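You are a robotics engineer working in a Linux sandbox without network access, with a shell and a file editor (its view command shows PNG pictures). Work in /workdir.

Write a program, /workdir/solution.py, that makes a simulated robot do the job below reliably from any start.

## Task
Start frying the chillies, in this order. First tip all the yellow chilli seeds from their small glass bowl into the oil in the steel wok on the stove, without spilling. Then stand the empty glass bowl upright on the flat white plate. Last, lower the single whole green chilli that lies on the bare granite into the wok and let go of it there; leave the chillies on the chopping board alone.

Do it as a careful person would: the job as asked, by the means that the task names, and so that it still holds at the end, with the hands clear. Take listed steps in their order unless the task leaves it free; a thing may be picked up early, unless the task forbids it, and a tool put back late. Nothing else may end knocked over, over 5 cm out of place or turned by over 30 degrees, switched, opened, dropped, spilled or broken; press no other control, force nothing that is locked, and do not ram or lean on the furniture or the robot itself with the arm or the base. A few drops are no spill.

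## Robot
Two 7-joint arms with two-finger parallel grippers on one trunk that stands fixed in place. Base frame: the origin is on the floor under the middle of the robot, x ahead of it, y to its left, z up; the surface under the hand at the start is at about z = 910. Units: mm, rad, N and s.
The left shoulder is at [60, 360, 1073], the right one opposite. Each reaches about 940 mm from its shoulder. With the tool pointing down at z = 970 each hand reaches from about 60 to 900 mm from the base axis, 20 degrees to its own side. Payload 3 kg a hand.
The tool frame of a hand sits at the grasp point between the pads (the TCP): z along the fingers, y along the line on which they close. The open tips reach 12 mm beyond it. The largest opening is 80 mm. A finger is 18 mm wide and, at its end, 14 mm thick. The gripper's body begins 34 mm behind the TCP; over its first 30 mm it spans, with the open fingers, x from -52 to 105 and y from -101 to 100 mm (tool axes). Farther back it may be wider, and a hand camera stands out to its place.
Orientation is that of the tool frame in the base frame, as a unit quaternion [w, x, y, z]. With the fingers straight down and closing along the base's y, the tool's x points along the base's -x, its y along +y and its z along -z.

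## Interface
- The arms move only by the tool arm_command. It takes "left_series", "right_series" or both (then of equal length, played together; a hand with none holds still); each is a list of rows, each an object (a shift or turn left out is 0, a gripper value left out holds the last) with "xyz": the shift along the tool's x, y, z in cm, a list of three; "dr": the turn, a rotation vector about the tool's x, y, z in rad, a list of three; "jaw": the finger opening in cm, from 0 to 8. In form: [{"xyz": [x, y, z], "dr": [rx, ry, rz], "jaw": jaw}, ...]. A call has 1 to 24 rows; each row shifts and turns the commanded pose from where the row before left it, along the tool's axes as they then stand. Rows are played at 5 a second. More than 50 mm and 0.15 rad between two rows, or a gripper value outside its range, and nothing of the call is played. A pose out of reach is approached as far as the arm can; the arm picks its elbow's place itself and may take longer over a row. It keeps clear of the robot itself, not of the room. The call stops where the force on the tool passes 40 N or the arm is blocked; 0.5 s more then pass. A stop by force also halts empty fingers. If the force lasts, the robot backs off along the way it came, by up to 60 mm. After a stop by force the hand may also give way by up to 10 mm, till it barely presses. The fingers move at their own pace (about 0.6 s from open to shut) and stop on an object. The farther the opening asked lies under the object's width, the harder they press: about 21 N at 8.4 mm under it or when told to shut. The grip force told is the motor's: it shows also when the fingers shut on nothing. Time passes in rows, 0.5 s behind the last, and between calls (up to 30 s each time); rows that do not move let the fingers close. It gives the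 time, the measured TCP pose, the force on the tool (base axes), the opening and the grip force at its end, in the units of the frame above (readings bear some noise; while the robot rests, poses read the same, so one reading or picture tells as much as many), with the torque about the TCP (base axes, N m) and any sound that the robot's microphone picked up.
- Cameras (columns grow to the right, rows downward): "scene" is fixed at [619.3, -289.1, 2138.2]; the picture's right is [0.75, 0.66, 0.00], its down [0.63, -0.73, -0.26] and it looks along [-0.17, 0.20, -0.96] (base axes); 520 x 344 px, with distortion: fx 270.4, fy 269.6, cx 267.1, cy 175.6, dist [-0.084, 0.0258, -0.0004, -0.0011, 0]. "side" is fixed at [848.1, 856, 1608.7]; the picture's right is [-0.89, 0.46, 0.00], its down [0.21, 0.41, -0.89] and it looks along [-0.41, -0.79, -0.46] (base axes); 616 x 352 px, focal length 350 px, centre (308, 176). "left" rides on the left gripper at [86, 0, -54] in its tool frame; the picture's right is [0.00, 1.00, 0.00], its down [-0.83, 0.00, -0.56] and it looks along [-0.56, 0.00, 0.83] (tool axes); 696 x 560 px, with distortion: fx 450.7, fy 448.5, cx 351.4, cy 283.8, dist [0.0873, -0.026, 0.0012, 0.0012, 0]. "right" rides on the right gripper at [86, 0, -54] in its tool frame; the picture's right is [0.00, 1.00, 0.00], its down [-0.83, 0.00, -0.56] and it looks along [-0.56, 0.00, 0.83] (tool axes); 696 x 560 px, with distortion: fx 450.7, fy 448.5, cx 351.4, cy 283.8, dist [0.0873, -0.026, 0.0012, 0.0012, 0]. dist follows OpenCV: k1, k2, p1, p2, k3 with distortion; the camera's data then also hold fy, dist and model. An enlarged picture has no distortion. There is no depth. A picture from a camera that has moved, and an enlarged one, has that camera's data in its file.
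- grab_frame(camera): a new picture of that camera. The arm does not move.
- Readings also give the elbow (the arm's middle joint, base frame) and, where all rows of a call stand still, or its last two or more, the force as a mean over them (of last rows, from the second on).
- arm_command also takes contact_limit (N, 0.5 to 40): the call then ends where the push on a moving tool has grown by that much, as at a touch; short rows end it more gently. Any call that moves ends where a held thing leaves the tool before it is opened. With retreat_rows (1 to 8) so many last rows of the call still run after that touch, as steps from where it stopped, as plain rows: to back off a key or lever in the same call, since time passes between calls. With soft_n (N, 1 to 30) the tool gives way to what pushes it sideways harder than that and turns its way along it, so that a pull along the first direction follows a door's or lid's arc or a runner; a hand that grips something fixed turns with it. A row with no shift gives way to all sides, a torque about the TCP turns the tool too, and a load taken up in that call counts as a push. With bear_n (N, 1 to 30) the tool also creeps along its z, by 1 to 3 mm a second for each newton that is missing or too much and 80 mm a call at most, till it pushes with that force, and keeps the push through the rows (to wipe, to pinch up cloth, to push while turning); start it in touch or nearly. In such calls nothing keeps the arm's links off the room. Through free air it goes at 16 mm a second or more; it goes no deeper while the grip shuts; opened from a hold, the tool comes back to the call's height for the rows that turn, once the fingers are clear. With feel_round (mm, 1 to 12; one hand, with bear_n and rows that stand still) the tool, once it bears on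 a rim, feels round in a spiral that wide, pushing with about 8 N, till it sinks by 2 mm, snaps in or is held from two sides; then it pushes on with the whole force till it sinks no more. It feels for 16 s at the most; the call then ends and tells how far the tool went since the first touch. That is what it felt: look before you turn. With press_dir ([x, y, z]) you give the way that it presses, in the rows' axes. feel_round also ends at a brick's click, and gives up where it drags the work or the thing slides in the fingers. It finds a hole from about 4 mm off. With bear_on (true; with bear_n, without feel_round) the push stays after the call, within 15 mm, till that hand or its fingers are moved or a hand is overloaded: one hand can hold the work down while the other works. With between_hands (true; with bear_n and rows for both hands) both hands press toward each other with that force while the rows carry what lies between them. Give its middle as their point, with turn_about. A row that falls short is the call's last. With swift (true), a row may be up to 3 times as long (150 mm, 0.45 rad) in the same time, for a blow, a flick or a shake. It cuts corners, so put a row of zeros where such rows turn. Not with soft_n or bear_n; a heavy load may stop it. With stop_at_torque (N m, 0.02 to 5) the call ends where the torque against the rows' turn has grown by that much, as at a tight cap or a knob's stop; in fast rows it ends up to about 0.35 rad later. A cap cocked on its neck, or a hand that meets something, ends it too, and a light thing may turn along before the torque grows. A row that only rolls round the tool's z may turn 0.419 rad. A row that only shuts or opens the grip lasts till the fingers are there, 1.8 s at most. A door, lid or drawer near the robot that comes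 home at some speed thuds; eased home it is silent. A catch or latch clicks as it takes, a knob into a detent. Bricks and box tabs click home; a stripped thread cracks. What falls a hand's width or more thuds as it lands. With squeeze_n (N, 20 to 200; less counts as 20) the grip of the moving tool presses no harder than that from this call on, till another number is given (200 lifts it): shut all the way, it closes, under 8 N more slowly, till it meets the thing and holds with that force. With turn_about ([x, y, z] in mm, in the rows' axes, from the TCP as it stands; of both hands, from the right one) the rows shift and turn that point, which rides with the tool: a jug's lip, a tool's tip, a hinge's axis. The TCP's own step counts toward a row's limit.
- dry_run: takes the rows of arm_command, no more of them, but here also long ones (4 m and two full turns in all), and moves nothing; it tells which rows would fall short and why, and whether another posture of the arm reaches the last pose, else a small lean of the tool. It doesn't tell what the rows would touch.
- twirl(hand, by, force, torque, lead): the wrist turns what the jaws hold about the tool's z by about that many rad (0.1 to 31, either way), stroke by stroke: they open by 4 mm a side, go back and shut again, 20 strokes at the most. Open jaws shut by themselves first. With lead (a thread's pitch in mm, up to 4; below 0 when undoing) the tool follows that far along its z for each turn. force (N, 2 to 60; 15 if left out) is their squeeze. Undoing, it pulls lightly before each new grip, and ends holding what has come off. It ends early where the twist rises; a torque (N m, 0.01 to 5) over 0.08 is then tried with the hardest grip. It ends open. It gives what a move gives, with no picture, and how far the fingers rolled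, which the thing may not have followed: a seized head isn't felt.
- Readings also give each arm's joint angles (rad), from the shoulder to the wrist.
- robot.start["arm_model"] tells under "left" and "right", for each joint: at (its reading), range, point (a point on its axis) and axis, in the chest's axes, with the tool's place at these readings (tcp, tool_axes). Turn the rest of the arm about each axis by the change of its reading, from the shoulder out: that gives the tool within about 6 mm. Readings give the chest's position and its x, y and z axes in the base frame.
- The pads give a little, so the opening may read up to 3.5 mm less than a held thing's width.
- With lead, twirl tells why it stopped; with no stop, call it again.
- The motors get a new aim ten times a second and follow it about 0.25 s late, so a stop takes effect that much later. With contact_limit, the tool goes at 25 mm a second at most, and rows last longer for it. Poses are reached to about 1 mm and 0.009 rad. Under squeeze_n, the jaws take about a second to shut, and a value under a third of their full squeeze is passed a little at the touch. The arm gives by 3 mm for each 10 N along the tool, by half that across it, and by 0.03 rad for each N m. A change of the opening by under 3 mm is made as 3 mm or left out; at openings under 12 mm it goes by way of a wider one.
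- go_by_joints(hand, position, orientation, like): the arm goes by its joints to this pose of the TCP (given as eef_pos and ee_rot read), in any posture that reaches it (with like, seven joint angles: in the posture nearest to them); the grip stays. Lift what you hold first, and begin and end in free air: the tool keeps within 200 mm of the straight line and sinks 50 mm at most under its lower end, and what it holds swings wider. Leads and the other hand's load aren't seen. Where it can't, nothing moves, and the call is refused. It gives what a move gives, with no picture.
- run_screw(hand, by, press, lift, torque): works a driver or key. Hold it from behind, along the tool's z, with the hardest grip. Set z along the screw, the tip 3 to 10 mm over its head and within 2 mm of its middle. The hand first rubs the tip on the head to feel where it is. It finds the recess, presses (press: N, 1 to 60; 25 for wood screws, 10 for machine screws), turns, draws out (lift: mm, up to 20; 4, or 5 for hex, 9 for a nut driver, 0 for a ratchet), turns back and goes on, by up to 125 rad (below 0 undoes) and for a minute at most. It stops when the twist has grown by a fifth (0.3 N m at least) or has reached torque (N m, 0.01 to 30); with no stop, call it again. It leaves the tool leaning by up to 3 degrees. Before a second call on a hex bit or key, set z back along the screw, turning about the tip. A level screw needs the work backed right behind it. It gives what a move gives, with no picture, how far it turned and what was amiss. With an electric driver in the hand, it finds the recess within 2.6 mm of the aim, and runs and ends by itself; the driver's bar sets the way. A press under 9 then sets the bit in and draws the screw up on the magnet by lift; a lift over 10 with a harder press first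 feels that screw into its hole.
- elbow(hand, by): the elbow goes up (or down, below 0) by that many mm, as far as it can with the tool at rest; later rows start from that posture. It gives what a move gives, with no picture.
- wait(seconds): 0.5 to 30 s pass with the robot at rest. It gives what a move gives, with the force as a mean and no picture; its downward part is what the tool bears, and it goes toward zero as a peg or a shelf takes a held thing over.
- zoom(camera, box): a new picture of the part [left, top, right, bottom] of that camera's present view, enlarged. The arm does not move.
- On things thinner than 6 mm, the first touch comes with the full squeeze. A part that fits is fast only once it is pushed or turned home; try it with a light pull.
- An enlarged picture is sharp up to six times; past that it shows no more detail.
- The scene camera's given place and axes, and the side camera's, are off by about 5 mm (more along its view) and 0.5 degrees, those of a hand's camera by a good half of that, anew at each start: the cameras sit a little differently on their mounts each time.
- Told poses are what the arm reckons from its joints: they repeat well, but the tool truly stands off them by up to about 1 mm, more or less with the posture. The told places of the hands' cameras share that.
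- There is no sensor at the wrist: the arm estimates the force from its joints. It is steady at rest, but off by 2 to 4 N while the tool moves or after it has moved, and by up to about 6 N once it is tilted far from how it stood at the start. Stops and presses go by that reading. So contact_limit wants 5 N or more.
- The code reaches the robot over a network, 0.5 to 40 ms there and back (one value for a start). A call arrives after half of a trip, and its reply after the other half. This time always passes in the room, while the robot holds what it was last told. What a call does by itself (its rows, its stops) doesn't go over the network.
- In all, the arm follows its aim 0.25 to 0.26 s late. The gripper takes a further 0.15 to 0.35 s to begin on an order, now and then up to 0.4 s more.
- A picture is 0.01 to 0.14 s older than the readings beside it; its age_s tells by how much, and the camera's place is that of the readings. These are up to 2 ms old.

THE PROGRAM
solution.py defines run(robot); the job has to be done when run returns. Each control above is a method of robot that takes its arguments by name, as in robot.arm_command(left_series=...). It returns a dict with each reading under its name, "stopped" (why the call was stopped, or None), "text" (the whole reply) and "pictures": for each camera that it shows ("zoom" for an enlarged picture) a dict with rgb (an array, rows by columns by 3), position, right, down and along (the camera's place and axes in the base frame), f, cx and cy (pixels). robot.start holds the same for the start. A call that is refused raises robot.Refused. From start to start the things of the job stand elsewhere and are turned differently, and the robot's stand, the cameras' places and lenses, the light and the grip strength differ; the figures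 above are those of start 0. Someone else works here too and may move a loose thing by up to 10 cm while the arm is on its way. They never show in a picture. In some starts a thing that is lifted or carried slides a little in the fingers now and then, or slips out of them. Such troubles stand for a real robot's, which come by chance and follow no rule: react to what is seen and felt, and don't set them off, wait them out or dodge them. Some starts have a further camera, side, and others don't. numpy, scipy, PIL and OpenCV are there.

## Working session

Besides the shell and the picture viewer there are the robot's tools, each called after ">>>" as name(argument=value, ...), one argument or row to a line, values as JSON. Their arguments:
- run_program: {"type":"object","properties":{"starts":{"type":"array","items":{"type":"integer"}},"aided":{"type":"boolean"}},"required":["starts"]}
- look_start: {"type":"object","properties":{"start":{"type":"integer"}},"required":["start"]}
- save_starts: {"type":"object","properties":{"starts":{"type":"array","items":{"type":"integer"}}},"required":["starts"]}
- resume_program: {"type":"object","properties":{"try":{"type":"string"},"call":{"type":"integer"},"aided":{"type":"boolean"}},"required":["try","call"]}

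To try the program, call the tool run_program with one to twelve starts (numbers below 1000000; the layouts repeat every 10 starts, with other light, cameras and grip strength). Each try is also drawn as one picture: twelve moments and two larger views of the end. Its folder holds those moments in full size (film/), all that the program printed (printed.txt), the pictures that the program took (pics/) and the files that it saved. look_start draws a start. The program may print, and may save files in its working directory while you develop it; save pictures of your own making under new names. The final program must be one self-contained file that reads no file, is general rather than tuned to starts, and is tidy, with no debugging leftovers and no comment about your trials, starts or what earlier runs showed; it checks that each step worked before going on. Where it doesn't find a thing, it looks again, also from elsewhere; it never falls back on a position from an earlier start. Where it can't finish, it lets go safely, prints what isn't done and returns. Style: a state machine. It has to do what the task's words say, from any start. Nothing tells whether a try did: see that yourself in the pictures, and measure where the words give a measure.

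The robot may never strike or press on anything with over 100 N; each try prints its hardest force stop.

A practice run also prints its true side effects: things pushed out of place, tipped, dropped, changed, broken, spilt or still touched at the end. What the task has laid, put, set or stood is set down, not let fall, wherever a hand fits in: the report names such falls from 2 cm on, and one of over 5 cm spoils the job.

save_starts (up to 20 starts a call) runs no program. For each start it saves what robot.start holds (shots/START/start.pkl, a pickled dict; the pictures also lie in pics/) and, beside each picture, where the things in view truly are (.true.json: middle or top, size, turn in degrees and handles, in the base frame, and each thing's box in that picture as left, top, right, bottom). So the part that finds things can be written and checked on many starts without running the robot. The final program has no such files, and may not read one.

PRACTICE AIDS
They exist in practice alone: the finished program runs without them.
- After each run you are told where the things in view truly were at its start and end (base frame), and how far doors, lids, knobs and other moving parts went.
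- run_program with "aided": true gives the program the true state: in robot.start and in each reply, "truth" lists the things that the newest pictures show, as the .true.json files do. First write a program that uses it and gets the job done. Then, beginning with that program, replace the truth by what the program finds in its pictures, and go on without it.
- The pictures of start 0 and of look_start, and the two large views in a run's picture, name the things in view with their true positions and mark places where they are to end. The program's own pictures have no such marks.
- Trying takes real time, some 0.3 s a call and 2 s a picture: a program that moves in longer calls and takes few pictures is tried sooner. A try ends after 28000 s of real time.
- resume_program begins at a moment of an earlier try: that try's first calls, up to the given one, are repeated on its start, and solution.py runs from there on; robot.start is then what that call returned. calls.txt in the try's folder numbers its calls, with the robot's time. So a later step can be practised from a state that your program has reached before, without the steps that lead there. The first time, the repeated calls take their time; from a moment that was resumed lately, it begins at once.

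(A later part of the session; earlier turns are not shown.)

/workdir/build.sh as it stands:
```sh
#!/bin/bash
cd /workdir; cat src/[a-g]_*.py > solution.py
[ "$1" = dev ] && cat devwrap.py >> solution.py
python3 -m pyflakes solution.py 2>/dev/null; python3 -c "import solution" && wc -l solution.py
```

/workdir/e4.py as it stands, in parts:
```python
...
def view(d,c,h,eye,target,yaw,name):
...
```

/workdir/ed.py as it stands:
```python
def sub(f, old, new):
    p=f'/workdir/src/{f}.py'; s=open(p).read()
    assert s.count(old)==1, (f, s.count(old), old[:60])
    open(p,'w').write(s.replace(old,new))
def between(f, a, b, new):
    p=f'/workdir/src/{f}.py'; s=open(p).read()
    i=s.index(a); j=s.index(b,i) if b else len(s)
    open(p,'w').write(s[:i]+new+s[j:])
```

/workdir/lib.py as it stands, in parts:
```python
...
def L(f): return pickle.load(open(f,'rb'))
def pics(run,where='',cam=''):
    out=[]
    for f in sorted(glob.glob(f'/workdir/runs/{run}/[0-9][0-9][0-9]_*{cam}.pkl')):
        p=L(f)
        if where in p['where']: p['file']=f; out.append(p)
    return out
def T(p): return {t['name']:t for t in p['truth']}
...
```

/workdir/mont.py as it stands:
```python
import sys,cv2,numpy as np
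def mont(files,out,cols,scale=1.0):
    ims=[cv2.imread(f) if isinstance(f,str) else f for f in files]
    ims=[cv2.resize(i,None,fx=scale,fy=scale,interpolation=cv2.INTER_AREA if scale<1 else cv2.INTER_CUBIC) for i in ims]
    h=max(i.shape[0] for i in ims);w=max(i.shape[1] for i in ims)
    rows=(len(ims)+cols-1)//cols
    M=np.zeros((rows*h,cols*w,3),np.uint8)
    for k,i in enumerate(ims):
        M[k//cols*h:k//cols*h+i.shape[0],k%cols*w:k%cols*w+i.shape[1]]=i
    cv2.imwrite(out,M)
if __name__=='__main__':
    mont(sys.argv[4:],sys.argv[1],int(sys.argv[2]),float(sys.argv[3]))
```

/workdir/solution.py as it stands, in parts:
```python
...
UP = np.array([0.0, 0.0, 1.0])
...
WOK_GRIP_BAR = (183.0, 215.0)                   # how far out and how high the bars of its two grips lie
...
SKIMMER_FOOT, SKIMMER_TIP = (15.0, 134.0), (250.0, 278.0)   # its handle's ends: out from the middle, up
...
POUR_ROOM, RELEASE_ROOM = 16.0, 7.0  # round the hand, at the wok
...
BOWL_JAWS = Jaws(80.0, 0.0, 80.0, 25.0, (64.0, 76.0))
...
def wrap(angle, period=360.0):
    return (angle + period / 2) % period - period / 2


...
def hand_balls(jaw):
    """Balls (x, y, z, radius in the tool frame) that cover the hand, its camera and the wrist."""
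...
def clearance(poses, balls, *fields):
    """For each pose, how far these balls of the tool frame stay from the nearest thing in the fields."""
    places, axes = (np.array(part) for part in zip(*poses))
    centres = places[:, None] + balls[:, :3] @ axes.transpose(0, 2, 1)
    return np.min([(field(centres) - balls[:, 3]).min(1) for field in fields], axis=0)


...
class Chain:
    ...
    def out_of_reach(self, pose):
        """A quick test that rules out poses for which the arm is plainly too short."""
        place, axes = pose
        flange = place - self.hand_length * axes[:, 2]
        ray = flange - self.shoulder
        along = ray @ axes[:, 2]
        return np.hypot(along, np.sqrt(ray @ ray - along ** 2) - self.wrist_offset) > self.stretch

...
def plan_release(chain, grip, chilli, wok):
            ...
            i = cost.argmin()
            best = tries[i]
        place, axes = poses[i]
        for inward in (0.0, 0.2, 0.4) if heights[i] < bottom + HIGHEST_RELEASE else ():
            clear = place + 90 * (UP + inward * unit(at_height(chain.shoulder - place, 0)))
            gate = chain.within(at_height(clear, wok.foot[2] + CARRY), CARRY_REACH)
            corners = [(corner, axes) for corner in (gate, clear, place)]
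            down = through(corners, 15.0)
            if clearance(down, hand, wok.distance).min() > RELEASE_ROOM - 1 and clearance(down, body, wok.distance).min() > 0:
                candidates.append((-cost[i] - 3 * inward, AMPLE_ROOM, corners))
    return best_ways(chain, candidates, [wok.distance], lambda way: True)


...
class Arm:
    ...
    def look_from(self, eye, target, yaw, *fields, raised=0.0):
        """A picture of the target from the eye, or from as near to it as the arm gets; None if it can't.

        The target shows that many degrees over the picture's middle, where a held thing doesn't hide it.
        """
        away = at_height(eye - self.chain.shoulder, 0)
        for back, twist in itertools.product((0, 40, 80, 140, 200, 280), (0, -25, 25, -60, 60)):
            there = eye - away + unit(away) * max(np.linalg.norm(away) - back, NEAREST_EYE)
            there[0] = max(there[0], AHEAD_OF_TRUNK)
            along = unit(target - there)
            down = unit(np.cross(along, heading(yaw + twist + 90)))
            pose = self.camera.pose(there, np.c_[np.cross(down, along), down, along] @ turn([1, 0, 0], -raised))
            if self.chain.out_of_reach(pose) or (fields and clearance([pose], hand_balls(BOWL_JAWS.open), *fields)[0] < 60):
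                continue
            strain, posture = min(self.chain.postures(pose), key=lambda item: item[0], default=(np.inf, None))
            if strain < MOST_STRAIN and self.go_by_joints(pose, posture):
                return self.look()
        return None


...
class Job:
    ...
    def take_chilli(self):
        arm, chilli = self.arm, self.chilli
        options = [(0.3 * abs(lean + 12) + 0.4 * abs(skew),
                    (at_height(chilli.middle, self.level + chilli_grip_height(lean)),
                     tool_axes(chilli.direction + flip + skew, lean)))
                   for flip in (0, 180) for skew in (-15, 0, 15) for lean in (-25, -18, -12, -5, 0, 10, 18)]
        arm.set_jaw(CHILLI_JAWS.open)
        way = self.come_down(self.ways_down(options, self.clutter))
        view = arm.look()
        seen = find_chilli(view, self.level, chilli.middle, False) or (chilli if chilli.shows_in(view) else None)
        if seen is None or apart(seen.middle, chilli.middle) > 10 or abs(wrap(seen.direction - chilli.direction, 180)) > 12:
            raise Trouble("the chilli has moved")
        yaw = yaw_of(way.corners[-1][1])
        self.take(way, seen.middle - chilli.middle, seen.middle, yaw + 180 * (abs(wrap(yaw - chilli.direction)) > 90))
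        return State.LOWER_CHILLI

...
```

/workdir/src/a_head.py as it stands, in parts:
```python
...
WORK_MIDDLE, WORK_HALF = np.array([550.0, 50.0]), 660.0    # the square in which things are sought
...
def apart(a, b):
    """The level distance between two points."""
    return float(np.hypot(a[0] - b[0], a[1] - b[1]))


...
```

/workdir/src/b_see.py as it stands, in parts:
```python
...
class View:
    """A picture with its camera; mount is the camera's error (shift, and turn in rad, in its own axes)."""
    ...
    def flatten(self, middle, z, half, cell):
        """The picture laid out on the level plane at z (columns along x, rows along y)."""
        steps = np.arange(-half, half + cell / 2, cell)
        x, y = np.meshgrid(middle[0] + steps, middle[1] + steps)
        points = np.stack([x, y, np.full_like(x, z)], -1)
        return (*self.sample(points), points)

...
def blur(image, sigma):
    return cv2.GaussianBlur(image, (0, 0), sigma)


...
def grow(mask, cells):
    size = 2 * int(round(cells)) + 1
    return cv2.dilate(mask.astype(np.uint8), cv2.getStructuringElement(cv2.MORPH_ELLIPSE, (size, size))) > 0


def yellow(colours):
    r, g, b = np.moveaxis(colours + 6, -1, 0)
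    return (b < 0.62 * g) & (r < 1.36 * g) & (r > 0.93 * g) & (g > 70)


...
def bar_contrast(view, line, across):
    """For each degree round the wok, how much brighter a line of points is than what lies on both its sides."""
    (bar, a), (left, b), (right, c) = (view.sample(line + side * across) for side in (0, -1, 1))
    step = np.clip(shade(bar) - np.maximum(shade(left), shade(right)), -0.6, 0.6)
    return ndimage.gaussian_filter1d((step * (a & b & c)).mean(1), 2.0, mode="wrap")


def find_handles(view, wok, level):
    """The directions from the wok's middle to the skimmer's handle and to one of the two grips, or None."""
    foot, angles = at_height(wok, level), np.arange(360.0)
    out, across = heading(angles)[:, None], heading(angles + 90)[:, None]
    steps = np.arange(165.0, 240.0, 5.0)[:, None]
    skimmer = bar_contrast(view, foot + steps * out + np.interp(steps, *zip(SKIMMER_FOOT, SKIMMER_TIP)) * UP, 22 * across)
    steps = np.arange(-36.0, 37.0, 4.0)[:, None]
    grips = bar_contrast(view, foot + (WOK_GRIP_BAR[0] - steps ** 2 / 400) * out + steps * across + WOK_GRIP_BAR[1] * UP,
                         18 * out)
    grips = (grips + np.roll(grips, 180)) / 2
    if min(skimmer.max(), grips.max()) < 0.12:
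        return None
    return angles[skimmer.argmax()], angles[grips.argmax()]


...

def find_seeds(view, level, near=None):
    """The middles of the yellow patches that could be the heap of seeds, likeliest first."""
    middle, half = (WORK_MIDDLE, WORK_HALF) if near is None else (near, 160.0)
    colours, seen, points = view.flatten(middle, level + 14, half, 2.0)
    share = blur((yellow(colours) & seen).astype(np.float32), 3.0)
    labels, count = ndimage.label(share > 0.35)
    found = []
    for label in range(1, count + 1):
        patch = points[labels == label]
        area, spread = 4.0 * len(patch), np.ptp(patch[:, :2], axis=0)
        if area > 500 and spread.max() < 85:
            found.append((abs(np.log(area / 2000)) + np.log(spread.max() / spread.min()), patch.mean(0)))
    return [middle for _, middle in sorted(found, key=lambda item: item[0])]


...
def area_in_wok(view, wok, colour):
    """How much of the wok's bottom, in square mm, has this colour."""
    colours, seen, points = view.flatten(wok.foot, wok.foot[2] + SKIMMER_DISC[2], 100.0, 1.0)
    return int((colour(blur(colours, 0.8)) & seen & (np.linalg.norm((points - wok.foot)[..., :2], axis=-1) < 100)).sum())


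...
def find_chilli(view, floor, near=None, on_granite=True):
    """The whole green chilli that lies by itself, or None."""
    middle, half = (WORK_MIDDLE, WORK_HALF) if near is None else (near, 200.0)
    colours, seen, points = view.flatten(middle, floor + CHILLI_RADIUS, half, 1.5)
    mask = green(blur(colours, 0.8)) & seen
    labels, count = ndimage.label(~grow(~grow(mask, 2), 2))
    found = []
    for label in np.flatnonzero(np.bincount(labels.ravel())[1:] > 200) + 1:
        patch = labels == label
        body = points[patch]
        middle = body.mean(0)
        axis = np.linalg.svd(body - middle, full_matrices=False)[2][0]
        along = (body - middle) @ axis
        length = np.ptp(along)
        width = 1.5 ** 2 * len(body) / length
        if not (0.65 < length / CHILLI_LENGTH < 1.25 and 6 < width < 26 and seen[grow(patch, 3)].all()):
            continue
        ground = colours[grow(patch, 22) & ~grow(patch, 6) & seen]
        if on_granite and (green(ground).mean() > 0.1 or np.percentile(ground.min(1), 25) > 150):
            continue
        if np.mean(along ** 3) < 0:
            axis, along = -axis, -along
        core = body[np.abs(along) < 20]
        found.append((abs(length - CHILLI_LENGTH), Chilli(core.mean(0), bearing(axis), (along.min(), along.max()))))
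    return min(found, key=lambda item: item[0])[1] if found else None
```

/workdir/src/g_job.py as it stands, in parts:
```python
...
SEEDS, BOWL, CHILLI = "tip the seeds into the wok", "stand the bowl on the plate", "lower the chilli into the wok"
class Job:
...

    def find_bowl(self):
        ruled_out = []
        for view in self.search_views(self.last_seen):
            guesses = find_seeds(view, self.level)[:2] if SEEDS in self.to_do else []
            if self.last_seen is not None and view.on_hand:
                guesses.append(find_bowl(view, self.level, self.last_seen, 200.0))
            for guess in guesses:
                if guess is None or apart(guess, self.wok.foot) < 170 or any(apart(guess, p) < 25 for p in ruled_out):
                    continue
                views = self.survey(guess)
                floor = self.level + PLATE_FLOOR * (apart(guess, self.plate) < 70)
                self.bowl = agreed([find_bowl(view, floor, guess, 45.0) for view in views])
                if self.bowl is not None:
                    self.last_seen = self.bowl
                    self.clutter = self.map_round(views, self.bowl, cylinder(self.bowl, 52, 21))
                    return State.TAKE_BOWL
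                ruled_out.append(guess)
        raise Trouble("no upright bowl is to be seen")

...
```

```bash
cd /workdir && cat > t7.py <<'E'
from lib import *
import json
import lib
def mk(th):
    def y(colours):
        r, g, b = np.moveaxis(colours + 6, -1, 0)
        return (b < th * g) & (r < 1.36 * g) & (r > 0.93 * g) & (g > 70)
    return y
items=[]
for s in range(20):
    st=L(f'shots/{s}/start.pkl')
    for cam in('scene','side'):
        if cam not in st['pictures']: print(s,'no',cam); continue
        tr=json.load(open(glob.glob(f'shots/{s}/pics/*{cam}.true.json')[0]))
        tr=tr if isinstance(tr,list) else tr.get('things',tr)
        t={x['name']:x for x in tr}
        if 'chilli seed bowl' in t: items.append((s,cam,View(st['pictures'][cam],on_hand=False),np.array(t['chilli seed bowl']['centre'])))
for run in sorted(os.listdir('runs')):
    if run[:3] not in('009','010','015'): continue
    for p in pics(run,'find_bowl'):
        if 'left' in p['file']: continue
        t=T(p)
        if 'chilli seed bowl' in t: items.append((run,p['file'][-9:],View(p,on_hand=False),np.array(t['chilli seed bowl']['centre'])))
for s,cam,v,c in items:
    o=[]
    for th in(.62,.66,.70,.74):
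        lib.yellow=mk(th)
        g=lib.find_seeds(v,910.)
        k=[i for i,x in enumerate(g) if apart(x,c)<45]
        o.append(f'{k[0] if k else "-"}/{len(g)}')
    col=v.flatten(c,924,8,1.)[0].reshape(-1,3); core=np.median(col,0)+6
    med=np.median(v.flatten(WORK_MIDDLE,910,400,4.)[0].reshape(-1,3),0)+6
    print(s,cam,o,(core/core[1]).round(2),int(core[1]),(med/med[1]).round(2))
E
python3 t7.py
```

```text
0 scene ['0/1', '0/1', '0/1', '0/2'] [1.15 1.   0.63] 161 [1.15 1.   0.97]
0 side ['-/0', '0/1', '0/2', '0/2'] [1.05 1.   0.8 ] 154 [1.19 1.   0.91]
1 scene ['0/1', '0/1', '0/1', '0/1'] [1.13 1.   0.7 ] 127 [1.17 1.   0.97]
1 side ['-/0', '-/0', '1/2', '0/1'] [1.01 1.   0.82] 128 [1.14 1.   0.95]
2 scene ['0/1', '0/1', '1/4', '1/2'] [1.18 1.   0.55] 162 [1.23 1.   0.84]
2 side ['1/2', '1/5', '1/6', '0/3'] [1.19 1.   0.56] 115 [1.28 1.   0.77]
3 scene ['0/1', '0/1', '0/1', '1/3'] [1.13 1.   0.57] 146 [1.18 1.   0.9 ]
3 side ['-/0', '-/1', '1/2', '0/1'] [1.12 1.   0.83] 113 [1.14 1.   0.91]
4 scene ['0/1', '0/1', '0/1', '0/3'] [1.14 1.   0.58] 146 [1.15 1.   0.93]
4 side ['-/0', '-/0', '0/3', '1/4'] [1.11 1.   0.71] 142 [1.17 1.   0.94]
5 scene ['0/1', '0/1', '0/1', '0/2'] [1.17 1.   0.58] 132 [1.18 1.   0.91]
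5 side ['-/0', '1/2', '1/2', '0/3'] [1.02 1.   0.79] 138 [1.14 1.   0.9 ]
6 scene ['0/1', '0/1', '0/2', '1/2'] [1.1  1.   0.57] 170 [1.11 1.   0.92]
6 side ['-/1', '1/2', '0/2', '0/3'] [1.05 1.   0.81] 154 [1.18 1.   0.88]
7 scene ['0/1', '0/1', '0/1', '0/2'] [1.2  1.   0.59] 179 [1.29 1.   0.83]
7 side ['2/3', '2/4', '0/3', '1/3'] [1.08 1.   0.71] 127 [1.24 1.   0.83]
8 scene ['0/1', '0/1', '0/1', '0/2'] [1.12 1.   0.54] 144 [1.18 1.   0.91]
8 side ['0/2', '1/3', '0/5', '0/6'] [1.13 1.   0.69] 134 [1.26 1.   0.85]
9 scene ['0/1', '0/1', '0/4', '1/2'] [1.18 1.   0.6 ] 153 [1.24 1.   0.86]
9 side ['2/3', '0/2', '0/3', '0/3'] [1.12 1.   0.61] 99 [1.23 1.   0.86]
10 scene ['0/1', '0/1', '0/1', '0/1'] [1.2  1.   0.53] 123 [1.23 1.   0.85]
10 side ['0/1', '0/1', '0/1', '0/1'] [1.1  1.   0.72] 160 [1.27 1.   0.81]
11 scene ['0/1', '0/1', '0/1', '0/1'] [1.18 1.   0.55] 131 [1.21 1.   0.89]
11 side ['-/1', '-/1', '-/2', '5/6'] [1.64 1.   0.63] 105 [1.39 1.   0.8 ]
12 scene ['0/1', '0/1', '0/2', '1/2'] [1.14 1.   0.56] 146 [1.17 1.   0.9 ]
12 side ['-/1', '1/3', '1/3', '0/5'] [1.11 1.   0.74] 104 [1.21 1.   0.85]
13 scene ['0/1', '0/1', '0/1', '0/3'] [1.06 1.   0.57] 162 [1.1  1.   0.91]
13 side ['-/1', '-/2', '2/3', '1/2'] [1.05 1.   0.83] 186 [1.17 1.   0.89]
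14 scene ['0/1', '0/1', '0/1', '0/2'] [1.16 1.   0.57] 137 [1.18 1.   0.91]
14 side ['-/0', '0/1', '0/2', '0/1'] [1.07 1.   0.65] 149 [1.13 1.   0.92]
15 scene ['0/1', '0/1', '0/1', '0/1'] [1.07 1.   0.63] 163 [1.1  1.   0.98]
15 side ['-/0', '0/1', '0/2', '0/2'] [1.01 1.   0.77] 141 [1.13 1.   0.95]
16 scene ['0/1', '0/1', '0/1', '0/2'] [1.13 1.   0.61] 158 [1.18 1.   0.89]
16 side ['-/1', '1/3', '0/2', '0/5'] [1.08 1.   0.76] 180 [1.23 1.   0.85]
17 scene ['0/1', '0/1', '0/1', '0/1'] [1.18 1.   0.53] 119 [1.21 1.   0.91]
17 side ['-/0', '-/0', '-/1', '0/2'] [1.06 1.   0.75] 116 [1.17 1.   0.95]
18 scene ['0/1', '0/1', '0/1', '0/1'] [1.18 1.   0.56] 112 [1.23 1.   0.88]
18 side ['1/3', '0/4', '0/6', '0/5'] [1.09 1.   0.61] 103 [1.17 1.   0.84]
19 scene ['0/1', '0/1', '0/3', '0/2'] [1.17 1.   0.55] 153 [1.21 1.   0.86]
19 side ['0/1', '2/3', '0/2', '0/3'] [1.1  1.   0.63] 115 [1.19 1.   0.85]
009_start10 scene.pkl ['0/1', '0/1', '0/1', '0/1'] [1.19 1.   0.51] 108 [1.18 1.   0.85]
009_start2 scene.pkl ['0/1', '1/2', '0/2', '1/2'] [1.19 1.   0.54] 145 [1.19 1.   0.84]
009_start3 scene.pkl ['0/1', '0/1', '0/1', '0/1'] [1.12 1.   0.57] 149 [1.16 1.   0.91]
009_start6 scene.pkl ['0/1', '0/1', '0/2', '1/2'] [1.09 1.   0.57] 174 [1.1  1.   0.92]
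009_start7 scene.pkl ['0/1', '0/2', '0/1', '0/2'] [1.21 1.   0.59] 160 [1.27 1.   0.84]
009_start9 scene.pkl ['0/1', '0/1', '0/3', '0/2'] [1.18 1.   0.61] 154 [1.2  1.   0.87]
010_start11 scene.pkl ['0/1', '0/1', '0/1', '0/1'] [1.19 1.   0.53] 121 [1.18 1.   0.9 ]
010_start12 scene.pkl ['0/1', '0/1', '0/2', '1/2'] [1.15 1.   0.52] 123 [1.15 1.   0.9 ]
010_start13 scene.pkl ['0/1', '0/1', '0/1', '0/4'] [1.05 1.   0.57] 174 [1.09 1.   0.92]
010_start14 scene.pkl ['0/1', '0/1', '0/1', '0/1'] [1.16 1.   0.54] 115 [1.14 1.   0.91]
010_start15 scene.pkl ['0/1', '0/1', '0/1', '0/1'] [1.09 1.   0.64] 147 [1.07 1.   0.99]
010_start17 scene.pkl ['0/1', '0/1', '0/1', '0/2'] [1.19 1.   0.5 ] 108 [1.18 1.   0.91]
010_start18 scene.pkl ['0/1', '0/1', '0/1', '0/1'] [1.19 1.   0.53] 94 [1.19 1.   0.89]
010_start20 scene.pkl ['0/1', '0/1', '0/1', '0/2'] [1.15 1.   0.56] 120 [1.13 1.   0.91]
015_start21 scene.pkl ['0/1', '0/1', '1/2', '0/1'] [1.14 1.   0.55] 169 [1.16 1.   0.85]
015_start22 scene.pkl ['0/1', '0/1', '0/1', '0/2'] [1.21 1.   0.54] 107 [1.23 1.   0.89]
015_start23 scene.pkl ['0/1', '0/1', '0/1', '0/2'] [1.16 1.   0.53] 131 [1.2  1.   0.87]
015_start24 scene.pkl ['0/1', '0/1', '1/2', '0/1'] [1.28 1.   0.5 ] 121 [1.27 1.   0.85]
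015_start25 scene.pkl ['-/0', '-/0', '-/2', '-/2'] [1. 1. 1.] 261 [1.25 1.   0.85]
015_start25 _side.pkl ['-/1', '1/2', '0/1', '1/2'] [1.04 1.   0.79] 134 [1.2  1.   0.85]
015_start26 scene.pkl ['0/1', '0/1', '0/1', '0/3'] [1.18 1.   0.56] 153 [1.2  1.   0.91]
015_start27 scene.pkl ['0/1', '0/1', '0/1', '0/2'] [1.16 1.   0.63] 140 [1.21 1.   0.89]
015_start28 scene.pkl ['0/1', '0/2', '0/3', '0/4'] [1.17 1.   0.59] 155 [1.22 1.   0.86]
015_start29 scene.pkl ['0/1', '0/1', '0/1', '0/2'] [1.18 1.   0.58] 124 [1.18 1.   0.91]
015_start30 scene.pkl ['0/1', '0/1', '1/5', '0/1'] [1.14 1.   0.54] 111 [1.15 1.   0.9 ]
```

View /workdir/start0/pics/000_scene.png

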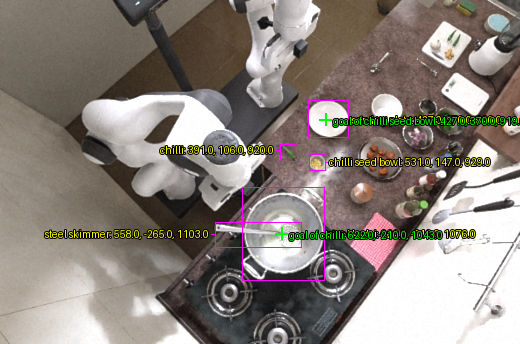

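```bash
cd /workdir && cat > e1.py <<'E'
from ed import *
sub('b_see','''def yellow(colours):
    r, g, b = np.moveaxis(colours + 6, -1, 0)
    return (b < 0.62 * g)''','''def yellow(colours, most_blue=0.62):
    r, g, b = np.moveaxis(colours + 6, -1, 0)
    return (b < most_blue * g)''')
between('b_see','def find_seeds','def find_bowl','''def find_seeds(view, level):
    """The middles of the patches that could be the heap of seeds: the two likeliest yellow ones, then paler ones."""
    colours, seen, points = view.flatten(WORK_MIDDLE, level + 14, WORK_HALF, 2.0)
    for most_blue in (0.62, 0.68):
        share = blur((yellow(colours, most_blue) & seen).astype(np.float32), 3.0)
        labels, count = ndimage.label(share > 0.35)
        found = []
        for label in range(1, count + 1):
            patch = points[labels == label]
            area, spread = 4.0 * len(patch), np.ptp(patch[:, :2], axis=0)
            if area > 500 and spread.max() < 85:
                found.append((abs(np.log(area / 2000)) + np.log(spread.max() / spread.min()), patch.mean(0)))
        yield from (middle for _, middle in sorted(found, key=lambda item: item[0])[:2])


''')
sub('g_job','guesses = find_seeds(view, self.level)[:2] if SEEDS in self.to_do else []','guesses = list(find_seeds(view, self.level)) if SEEDS in self.to_do else []')
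E
grep -n "find_seeds" src/*.py; python3 e1.py; ./build.sh dev
```

```text
src/b_see.py:165:def find_seeds(view, level, near=None):
src/g_job.py:231:            guesses = find_seeds(view, self.level)[:2] if SEEDS in self.to_do else []
1423 solution.py
```

```bash
cd /workdir && cat t4.py; grep -E "take|recover" runs/015_start21/log.txt | grep -v PIC | cut -c1-330 | head -40; cat runs/015_start21/printed.txt
```

```text
import re,sys
last=None
for l in open(f'runs/{sys.argv[1]}/log.txt'):
    if 'PIC' in l:
        s=re.findall(r"\('(chilli seed |serving plat|chilli)', (\[[^\]]*\]), ([-\d.]+), ([-\d.]+)",l)
        s={a[:8]:b.replace('.0','')+f'{float(c):.0f}/{d}' for a,b,c,d in s}
        ch={k:v for k,v in s.items() if (last or {}).get(k)!=v}; last={**(last or {}),**s}
        if ch: print(l.split()[0],l.split()[1][:22],ch)
    elif re.search(sys.argv[2],l): print(re.sub(r"q=\[[^\]]*\]|'left_series': |'hand': 'left', 'like': \[[^\]]*\]","",l)[:190].strip())
36 t=76.1 take_bowl/set_jaw {'left_series': 1} p=[603.4, -70.2, 1228.9] F=[1.6, 0.1, 2.0] w=80.0/0.1 q=[0.92, 0.33, -0.02, 1.44, -1.02, 1.4, -1.6]  
37 t=78.9 take_bowl/come_down/go_over {'left_series': 5} p=[482.4, 24.5, 1308.2] F=[2.0, -2.1, 2.8] w=80.0/0.0 q=[0.95, -0.15, 0.04, 1.86, -1.01, 1.5, -1.6]  
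38 t=82.8 take_bowl/come_down/go_over/go_by_joints {'hand': 'left', 'like': [-0.29, -0.24, 0.65, 1.91, -0.03, 1.23, 0.73]} p=[558.7, 154.0, 1239.2] F=[0.4, 0.0, -0.3] w=80.0/0.0 q=[-0.29, -0.24, 0.66, 1.91, -0.03, 1.23, 0.73]  
39 t=None take_bowl/come_down/go_over {'left_series': 3} p=None F=None w=None/None q=[]  
40 t=96.6 take_bowl/come_down/go/move {'left_series': 12, 'contact_limit': 10.0} p=[741.6, 56.5, 984.9] F=[-0.1, -0.2, 0.8] w=80.0/0.0 q=[0.02, 0.69, 0.58, 1.45, -0.66, 1.0, 1.14]  
42 t=99.2 take_bowl/take/go/move {'left_series': 3, 'contact_limit': 6.0} p=[742.4, 56.7, 941.6] F=[0.3, -0.6, -0.2] w=80.0/0.0 q=[0.04, 0.74, 0.54, 1.47, -0.69, 0.93, 1.18]  
43 t=100.4 take_bowl/take/set_jaw {'left_series': 1, 'squeeze_n': 25.0} p=[742.5, 56.8, 941.8] F=[-0.6, -0.2, 2.5] w=71.6/24.0 q=[0.04, 0.74, 0.54, 1.48, -0.69, 0.92, 1.18]  
44 t=103.5 take_bowl/take/back_out/move {'left_series': 22} p=[701.1, 95.8, 1071.5] F=[0.4, 0.4, -0.3] w=53.9/0.0 q=[-0.13, 0.42, 0.66, 1.64, -0.52, 1.03, 1.06] STOP stopped in row 12 (left hand): the held thing left the tool; the commanded pose is now the measured one 
45 t=105.1 recover/wait {'seconds': 1.0} p=[701.2, 95.8, 1071.7] F=[0.4, 0.2, 0.1] w=5.9/0.1 q=[-0.13, 0.42, 0.66, 1.64, -0.52, 1.03, 1.06]  
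46 t=108.6 recover/back_out/move {'left_series': 15} p=[558.5, 153.7, 1238.8] F=[0.1, 0.2, 0.6] w=0.0/8.9 q=[-0.26, -0.24, 0.63, 1.91, -0.03, 1.23, 0.73]  
85 t=167.2 take_bowl/set_jaw {'left_series': 1} p=[467.5, 84.2, 1229.5] F=[1.5, -0.1, 2.9] w=80.0/0.2 q=[0.65, -0.23, 0.27, 2.09, -0.94, 1.49, -1.42]  
86 t=170.3 take_bowl/come_down/go_over {'left_series': 3} p=[468.1, 84.3, 1309.5] F=[1.4, -0.8, 2.2] w=80.0/0.0 q=[0.64, -0.24, 0.28, 1.92, -0.93, 1.59, -1.56]  
87 t=173.5 take_bowl/come_down/go_over/go_by_joints {'hand': 'left', 'like': [0.25, 0.2, 0.0, 1.33, -0.04, 1.96, -3.24]} p=[581.5, 232.6, 1239.9] F=[0.2, 0.5, -0.2] w=80.0/0.1 q=[0.29, 0.2, -0.04, 1.33, -0.03, 1.96, -3.25]  
88 t=None take_bowl/come_down/go_over {'left_series': 3} p=None F=None w=None/None q=[]  
89 t=184.2 take_bowl/come_down/go/move {'left_series': 9, 'contact_limit': 10.0} p=[580.4, 232.7, 985.9] F=[0.1, 1.3, -0.2] w=80.0/0.1 q=[0.27, 0.26, -0.02, 1.91, -0.03, 1.32, -3.22]  
91 t=186.9 take_bowl/take/go/move {'left_series': 3, 'contact_limit': 6.0} p=[581.7, 232.4, 941.3] F=[0.0, 1.0, 0.9] w=80.0/0.1 q=[0.26, 0.32, -0.01, 1.95, -0.03, 1.22, -3.22]  
92 t=188.2 take_bowl/take/set_jaw {'left_series': 1, 'squeeze_n': 25.0} p=[581.6, 232.4, 941.3] F=[1.1, 1.0, -0.6] w=70.6/23.0 q=[0.26, 0.32, -0.01, 1.95, -0.03, 1.23, -3.23]  
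93 t=190.0 take_bowl/take/back_out/move {'left_series': 22} p=[581.6, 232.8, 1004.2] F=[0.0, 0.7, -0.3] w=48.0/0.1 q=[0.25, 0.24, -0.0, 1.88, -0.03, 1.37, -3.22] STOP stopped in row 6 (left hand): the held thing left the tool; the commanded pose is now the measured one 
94 t=191.6 recover/wait {'seconds': 1.0} p=[581.7, 232.9, 1004.3] F=[0.4, 0.2, -0.5] w=0.0/6.5 q=[0.25, 0.24, -0.0, 1.88, -0.03, 1.37, -3.22]  
95 t=192.9 recover/set_jaw {'left_series': 1} p=[581.7, 232.8, 1004.3] F=[0.4, 0.3, -0.5] w=79.6/0.1 q=[0.25, 0.24, -0.0, 1.88, -0.03, 1.37, -3.22]  
96 t=196.8 recover/back_out/move {'left_series': 17} p=[581.3, 232.9, 1239.7] F=[0.6, 0.0, -0.4] w=79.6/0.1 q=[0.24, 0.2, 0.02, 1.33, -0.04, 1.96, -3.24]  
135 t=253.8 take_bowl/set_jaw {'left_series': 1} p=[465.2, 91.9, 1228.8] F=[0.4, 0.3, 2.7] w=79.6/0.0 q=[0.66, -0.24, 0.25, 2.11, -0.94, 1.49, -1.41]  
136 t=257.7 take_bowl/come_down/go_over {'left_series': 3} p=[465.2, 92.0, 1310.4] F=[-0.1, -1.0, 2.0] w=79.6/0.1 q=[0.65, -0.25, 0.26, 1.94, -0.93, 1.6, -1.56]  
137 t=260.9 take_bowl/come_down/go_over/go_by_joints {'hand': 'left', 'like': [0.24, -0.3, 0.01, 2.07, -0.09, 1.04, 0.28]} p=[576.6, 242.3, 1240.5] F=[-0.2, 0.4, -0.7] w=79.6/0.1 q=[0.24, -0.3, 0.0, 2.06, -0.09, 1.04, 0.29]  
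138 t=None take_bowl/come_down/go_over {'left_series': 3} p=None F=None w=None/None q=[]  
139 t=271.7 take_bowl/come_down/go/move {'left_series': 9, 'contact_limit': 10.0} p=[575.9, 243.3, 986.2] F=[1.0, 0.9, 0.5] w=79.6/0.1 q=[0.2, -0.05, 0.02, 2.49, -0.21, 0.36, 0.4]  
141 t=274.3 take_bowl/take/go/move {'left_series': 3, 'contact_limit': 6.0} p=[576.0, 243.1, 941.2] F=[0.4, 0.9, 0.3] w=79.6/0.0 q=[0.19, 0.05, 0.01, 2.5, -0.28, 0.25, 0.47]  
142 t=275.6 take_bowl/take/set_jaw {'left_series': 1, 'squeeze_n': 25.0} p=[576.0, 243.2, 941.7] F=[0.8, 0.5, 0.9] w=70.7/22.9 q=[0.19, 0.05, 0.01, 2.5, -0.28, 0.25, 0.46]  
143 t=280.6 take_bowl/take/back_out/move {'left_series': 22} p=[576.7, 241.7, 1240.3] F=[1.0, 0.4, -0.7] w=70.7/22.9 q=[0.22, -0.3, 0.03, 2.06, -0.09, 1.04, 0.28]  
183 t=377.3 take_chilli/set_jaw {'left_series': 1} p=[248.1, 42.9, 1229.3] F=[0.2, -0.9, 2.0] w=49.1/0.0 q=[1.1, -0.54, 0.33, 2.34, -0.79, 1.62, -1.39]  
184 t=378.9 take_chilli/come_down/go_over {'left_series': 3} p=[248.2, 43.5, 1310.3] F=[0.2, -0.9, 1.5] w=49.1/0.0 q=[1.07, -0.54, 0.34, 2.16, -0.81, 1.73, -1.53]  
185 t=380.6 take_chilli/come_down/go_over/go_by_joints {'hand': 'left', 'like': [0.55, -0.38, 0.04, 2.02, -0.13, 1.66, -0.76]} p=[407.3, 154.1, 1239.6] F=[0.5, 0.1, -0.6] w=49.1/0.1 q=[0.55, -0.38, 0.05, 2.01, -0.12, 1.66, -0.77]  
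186 t=None take_chilli/come_down/go_over {'left_series': 3} p=None F=None w=None/None q=[]  
187 t=392.0 take_chilli/come_down/go/move {'left_series': 10, 'contact_limit': 10.0} p=[408.3, 154.5, 971.2] F=[0.7, 1.9, 1.2] w=49.1/0.1 q=[0.52, -0.21, 0.06, 2.56, -0.17, 0.94, -0.66]  
189 t=394.6 take_chilli/take/go/move {'left_series': 3, 'contact_limit': 6.0} p=[407.6, 155.4, 924.9] F=[0.6, 1.4, 1.2] w=49.1/0.1 q=[0.51, -0.11, 0.06, 2.59, -0.19, 0.81, -0.64]  
190 t=397.0 take_chilli/take/set_jaw {'left_series': 1, 'squeeze_n': 20.0} p=[407.7, 155.3, 925.1] F=[0.5, 0.8, 0.7] w=14.2/20.0 q=[0.51, -0.11, 0.06, 2.59, -0.19, 0.82, -0.64]  
191 t=401.9 take_chilli/take/back_out/move {'left_series': 22} p=[407.2, 153.6, 1224.7] F=[-0.4, 0.4, 0.5] w=14.3/20.0 q=[0.52, -0.39, 0.08, 2.05, -0.12, 1.63, -0.76]  
192 t=402.7 take_chilli/take/back_out/move {'left_series': 1} p=[407.4, 154.7, 1239.9] F=[-0.7, 0.7, -0.2] w=14.3/20.5 q=[0.52, -0.39, 0.07, 2.02, -0.12, 1.66, -0.78]  
TAKE_BOWL: stopped in row 12 (left hand): the held thing left the tool; the commanded pose is now the measured one
TAKE_BOWL: stopped in row 6 (left hand): the held thing left the tool; the commanded pose is now the measured one
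All done.
```

```bash
cd /workdir && ./build.sh dev && cat >> solution.py <<'E'


_run2 = run
def run(robot):
    global plan_pour, plan_release
    robot.start["pictures"].pop("side", None)
    x = robot.start["truth"]
    bowl = [t for t in x if t["name"] == "chilli seed bowl"]
    if bowl and abs(bowl[0]["centre"][0] - 531) < 3:
        real = plan_pour
        def failing(chain, joints, start, grip, wok):
            import inspect
            return None if inspect.stack()[1].function == "pour" else real(chain, joints, start, grip, wok)
        plan_pour = failing
        print("fault: no pour")
    else:
        plan_release = lambda *a: []
        print("fault: no release")
    _run2(robot)
E
python3 -c "import solution"
```

```text
1423 solution.py
```

>>> run_program(
  starts=[0,25],
  aided=true,
)

```text
start 0: the program ran to its end; ended at 126 s after 58 calls; force stops 0; side effects: none; picture: runs/016_start0/film.png
truly, at the start (base frame, mm): chilli seed bowl middle [531.0, 147.0, 929.0], turned -128.0 degrees; steel kadai middle [622.0, -210.0, 1076.0], turned -89.0 degrees; serving plate middle [427.0, 370.0, 920.0], turned 91.0 degrees; chilli middle [391.0, 106.0, 920.0], turned -5.0 degrees; steel skimmer middle [558.0, -265.0, 1103.0], turned -142.0 degrees; pan support middle [622.0, -210.0, 1012.0], turned -43.0 degrees; front left burner knob middle [472.0, -222.0, 954.0], turned to 0.0 degrees (shut 0.0, open 170.0)
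truly, at the end (base frame, mm): chilli seed bowl middle [530.0, 148.0, 929.0], turned -127.0 degrees; steel kadai middle [622.0, -210.0, 1076.0], turned -89.0 degrees; serving plate middle [427.0, 370.0, 920.0], turned 91.0 degrees; chilli middle [391.0, 106.0, 920.0], turned -5.0 degrees; salt pot lid middle [775.0, 165.0, 984.0], turned -90.0 degrees; salt pot middle [775.0, 165.0, 941.0], turned -82.0 degrees; fried fish piece middle [734.0, 311.0, 925.0], turned -19.0 degrees; fried fish piece middle [702.0, 353.0, 927.0], turned 112.0 degrees; steel skimmer middle [558.0, -265.0, 1103.0], turned -142.0 degrees; igniter button middle [490.0, -157.0, 951.0], slid to -0.0 (shut 0.0, open 6.0); fried fish piece middle [691.0, 395.0, 928.0], turned -179.0 degrees; fried fish piece middle [737.0, 359.0, 925.0], turned -83.0 degrees; pan support middle [622.0, -210.0, 1012.0], turned -43.0 degrees; fried fish piece middle [793.0, 327.0, 927.0], turned 50.0 degrees
truly, parts that move: front left burner knob turns from 0 (shut) to 170 (open) degrees: 0 at the start, 0 to 0 on the way, 0 at the end; igniter button slides from 0 (shut) to 6 (open) mm: -0 at the start, -0 to -0 on the way, -0 at the end; top drawer unit drawer slides from 0 (shut) to 475 (open) mm: 0 at the start, 0 to 0 on the way, 0 at the end
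fault: no pour
POUR: there is no way to pour
POUR: there is no way to pour
POUR: there is no way to pour
POUR: there is no way to pour
POUR: there is no way to pour
Not done: tip the seeds into the wok; stand the bowl on the plate; lower the chilli into the wok.

start 25: the program ran to its end; ended at 125 s after 60 calls; force stops 0; side effects: none; picture: runs/016_start25/film.png
truly, at the start (base frame, mm): chilli seed bowl middle [529.0, 128.0, 929.0], turned -65.0 degrees; steel kadai middle [622.0, -160.0, 1076.0], turned -89.0 degrees; serving plate middle [372.0, 390.0, 920.0], turned 76.0 degrees; chilli middle [303.0, 148.0, 920.0], turned 112.0 degrees; steel skimmer middle [558.0, -215.0, 1103.0], turned -142.0 degrees
truly, at the end (base frame, mm): chilli seed bowl middle [529.0, 128.0, 929.0], turned -65.0 degrees; steel kadai middle [622.0, -160.0, 1076.0], turned -89.0 degrees; serving plate middle [372.0, 390.0, 920.0], turned 76.0 degrees; chilli middle [303.0, 148.0, 920.0], turned 112.0 degrees; steel skimmer middle [558.0, -215.0, 1103.0], turned -142.0 degrees; salt pot lid middle [775.0, 215.0, 984.0], turned -90.0 degrees; igniter button middle [490.0, -107.0, 951.0], slid to -0.0 (shut 0.0, open 6.0); large burner head middle [622.0, -160.0, 1008.0], turned -15.0 degrees; pan support middle [622.0, -160.0, 1012.0], turned -43.0 degrees; salt pot middle [775.0, 215.0, 941.0], turned -82.0 degrees; front left burner knob middle [472.0, -172.0, 954.0], turned to 0.0 degrees (shut 0.0, open 170.0); fried fish piece middle [734.0, 362.0, 925.0], turned -19.0 degrees
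truly, parts that move: front left burner knob turns from 0 (shut) to 170 (open) degrees: 0 at the start, 0 to 0 on the way, 0 at the end; igniter button slides from 0 (shut) to 6 (open) mm: -0 at the start, -0 to -0 on the way, -0 at the end; back left burner knob turns from 0 (shut) to 170 (open) degrees: 0 at the start, 0 to 0 on the way, 0 at the end; top drawer unit drawer slides from 0 (shut) to 475 (open) mm: 0 at the start, 0 to 0 on the way, 0 at the end
fault: no pour
POUR: there is no way to pour
POUR: there is no way to pour
POUR: there is no way to pour
POUR: there is no way to pour
POUR: there is no way to pour
Not done: tip the seeds into the wok; stand the bowl on the plate; lower the chilli into the wok.
```

>>> run_program(
  starts=[16],
  aided=true,
)

```text
start 16: the program ran to its end; ended at 237 s after 108 calls; force stops 0; side effects: none; picture: runs/017_start16/film.png
truly, at the start (base frame, mm): chilli seed bowl middle [678.0, 77.0, 929.0], turned 14.0 degrees; steel kadai middle [622.0, -160.0, 1076.0], turned -89.0 degrees; serving plate middle [472.0, 420.0, 920.0], turned -180.0 degrees; chilli middle [396.0, 164.0, 920.0], turned 172.0 degrees; steel skimmer middle [558.0, -215.0, 1103.0], turned -142.0 degrees; pan support middle [622.0, -160.0, 1012.0], turned -43.0 degrees; front left burner knob middle [472.0, -172.0, 954.0], turned to 0.0 degrees (shut 0.0, open 170.0)
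truly, at the end (base frame, mm): chilli seed bowl middle [472.0, 420.0, 935.0], turned -76.0 degrees; steel kadai middle [622.0, -160.0, 1076.0], turned -89.0 degrees; serving plate middle [472.0, 420.0, 920.0], turned -180.0 degrees; chilli middle [394.0, 166.0, 917.0], turned 177.0 degrees; igniter button middle [490.0, -107.0, 951.0], slid to -0.0 (shut 0.0, open 6.0); steel skimmer middle [558.0, -215.0, 1103.0], turned -142.0 degrees; front left burner knob middle [472.0, -172.0, 954.0], turned to 0.0 degrees (shut 0.0, open 170.0)
truly, parts that move: front left burner knob turns from 0 (shut) to 170 (open) degrees: 0 at the start, 0 to 0 on the way, 0 at the end; igniter button slides from 0 (shut) to 6 (open) mm: -0 at the start, -0 to -0 on the way, -0 at the end; back left burner knob turns from 0 (shut) to 170 (open) degrees: 0 at the start, 0 to 0 on the way, 0 at the end; back right burner knob turns from 0 (shut) to 170 (open) degrees: 0 at the start, 0 to 0 on the way, 0 at the end; top drawer unit drawer slides from 0 (shut) to 475 (open) mm: 0 at the start, 0 to 0 on the way, 0 at the end; second drawer unit drawer slides from 0 (shut) to 475 (open) mm: 0 at the start, 0 to 0 on the way, 0 at the end
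fault: no release
LOWER_CHILLI: there is no clear way down
LOWER_CHILLI: there is no clear way down
LOWER_CHILLI: there is no clear way down
LOWER_CHILLI: there is no clear way down
LOWER_CHILLI: there is no clear way down
Not done: lower the chilli into the wok.
```

```bash
cd /workdir && ./build.sh && awk 'length>120{print FILENAME": "FNR": "length}' solution.py; python3 - <<'E'
import ast,re,collections
src=open('solution.py').read(); t=ast.parse(src)
words=collections.Counter(re.findall(r'[A-Za-z_]\w*',src))
names=set()
for n in ast.walk(t):
    if isinstance(n,(ast.FunctionDef,ast.ClassDef)): names.add(n.name)
    if isinstance(n,ast.Name) and isinstance(n.ctx,ast.Store): names.add(n.id)
    if isinstance(n,ast.Attribute) and isinstance(n.ctx,ast.Store): names.add(n.attr)
    if isinstance(n,ast.alias): names.add((n.asname or n.name).split('.')[-1])
print('once:',[n for n in names if words[n]<2])
for f in ast.walk(t):
    if isinstance(f,ast.FunctionDef):
        st={n.id for n in ast.walk(f) if isinstance(n,ast.Name) and isinstance(n.ctx,ast.Store)}|{a.arg for a in f.args.args}
        ld={n.id for n in ast.walk(f) if isinstance(n,ast.Name) and isinstance(n.ctx,ast.Load)}
        u=st-ld-{'_','self'}
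        if u: print(f.name,u)
print([l for l in src.splitlines() if re.search(r'truth|open\(|pickle|trial|debug|TODO',l)])
E
```

```text
1387 solution.py
solution.py: 262: 122
solution.py: 264: 121
solution.py: 320: 121
solution.py: 857: 126
solution.py: 987: 124
solution.py: 1332: 124
once: ['take_bowl', 'give_up', 'check_chilli', 'take_chilli', 'check_bowl', 'measure_wok', 'stand_bowl', 'lower_chilli']
find_chilli {'count'}
[]
```

```bash
cd /workdir && cat > e2.py <<'E'
from ed import *
sub('b_see','''    skimmer = bar_contrast(view, foot + steps * out + np.interp(steps, *zip(SKIMMER_FOOT, SKIMMER_TIP)) * UP, 22 * across)
''','''    handle = foot + steps * out + np.interp(steps, *zip(SKIMMER_FOOT, SKIMMER_TIP)) * UP
    skimmer = bar_contrast(view, handle, 22 * across)
''') if 'bar_contrast(view, foot + steps' in open('src/b_see.py').read() else None
sub('b_see','''    grips = bar_contrast(view, foot + (WOK_GRIP_BAR[0] - steps ** 2 / 400) * out + steps * across + WOK_GRIP_BAR[1] * UP,
                         18 * out)
''','''    bar = foot + (WOK_GRIP_BAR[0] - steps ** 2 / 400) * out + steps * across + WOK_GRIP_BAR[1] * UP
    grips = bar_contrast(view, bar, 18 * out)
''')
sub('b_see','''    return int((colour(blur(colours, 0.8)) & seen & (np.linalg.norm((points - wok.foot)[..., :2], axis=-1) < 100)).sum())
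''','''    inside = np.linalg.norm((points - wok.foot)[..., :2], axis=-1) < 100
    return int((colour(blur(colours, 0.8)) & seen & inside).sum())
''')
sub('b_see','labels, count = ndimage.label(~grow(~grow(mask, 2), 2))','labels, _ = ndimage.label(~grow(~grow(mask, 2), 2))')
sub('e_plan','''            if clearance(down, hand, wok.distance).min() > RELEASE_ROOM - 1 and clearance(down, body, wok.distance).min() > 0:
''','''            if clearance(down, hand, wok.distance).min() > RELEASE_ROOM - 1 \\
                    and clearance(down, body, wok.distance).min() > 0:
''')
sub('f_move','''            if self.chain.out_of_reach(pose) or (fields and clearance([pose], hand_balls(BOWL_JAWS.open), *fields)[0] < 60):
''','''            crowded = fields and clearance([pose], hand_balls(BOWL_JAWS.open), *fields)[0] < 60
            if crowded or self.chain.out_of_reach(pose):
''')
sub('g_job','''        if seen is None or apart(seen.middle, chilli.middle) > 10 or abs(wrap(seen.direction - chilli.direction, 180)) > 12:
''','''        if seen is None or apart(seen.middle, chilli.middle) > 10 \\
                or abs(wrap(seen.direction - chilli.direction, 180)) > 12:
''')
E
python3 e2.py && ./build.sh && awk 'length>120{print FNR": "length}' solution.py; sed -n 255,270p solution.py; tail -5 solution.py; cp solution.py v/solution_v1.py; md5sum solution.py
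```

```text
1392 solution.py


def find_handles(view, wok, level):
    """The directions from the wok's middle to the skimmer's handle and to one of the two grips, or None."""
    foot, angles = at_height(wok, level), np.arange(360.0)
    out, across = heading(angles)[:, None], heading(angles + 90)[:, None]
    steps = np.arange(165.0, 240.0, 5.0)[:, None]
    handle = foot + steps * out + np.interp(steps, *zip(SKIMMER_FOOT, SKIMMER_TIP)) * UP
    skimmer = bar_contrast(view, handle, 22 * across)
    steps = np.arange(-36.0, 37.0, 4.0)[:, None]
    bar = foot + (WOK_GRIP_BAR[0] - steps ** 2 / 400) * out + steps * across + WOK_GRIP_BAR[1] * UP
    grips = bar_contrast(view, bar, 18 * out)
    grips = (grips + np.roll(grips, 180)) / 2
    if min(skimmer.max(), grips.max()) < 0.12:
        return None
    return angles[skimmer.argmax()], angles[grips.argmax()]
        return State.DONE


def run(robot):
    Job(robot).run()
e4ac53fc322a7dcffe6f1f87854e5174  solution.py
```

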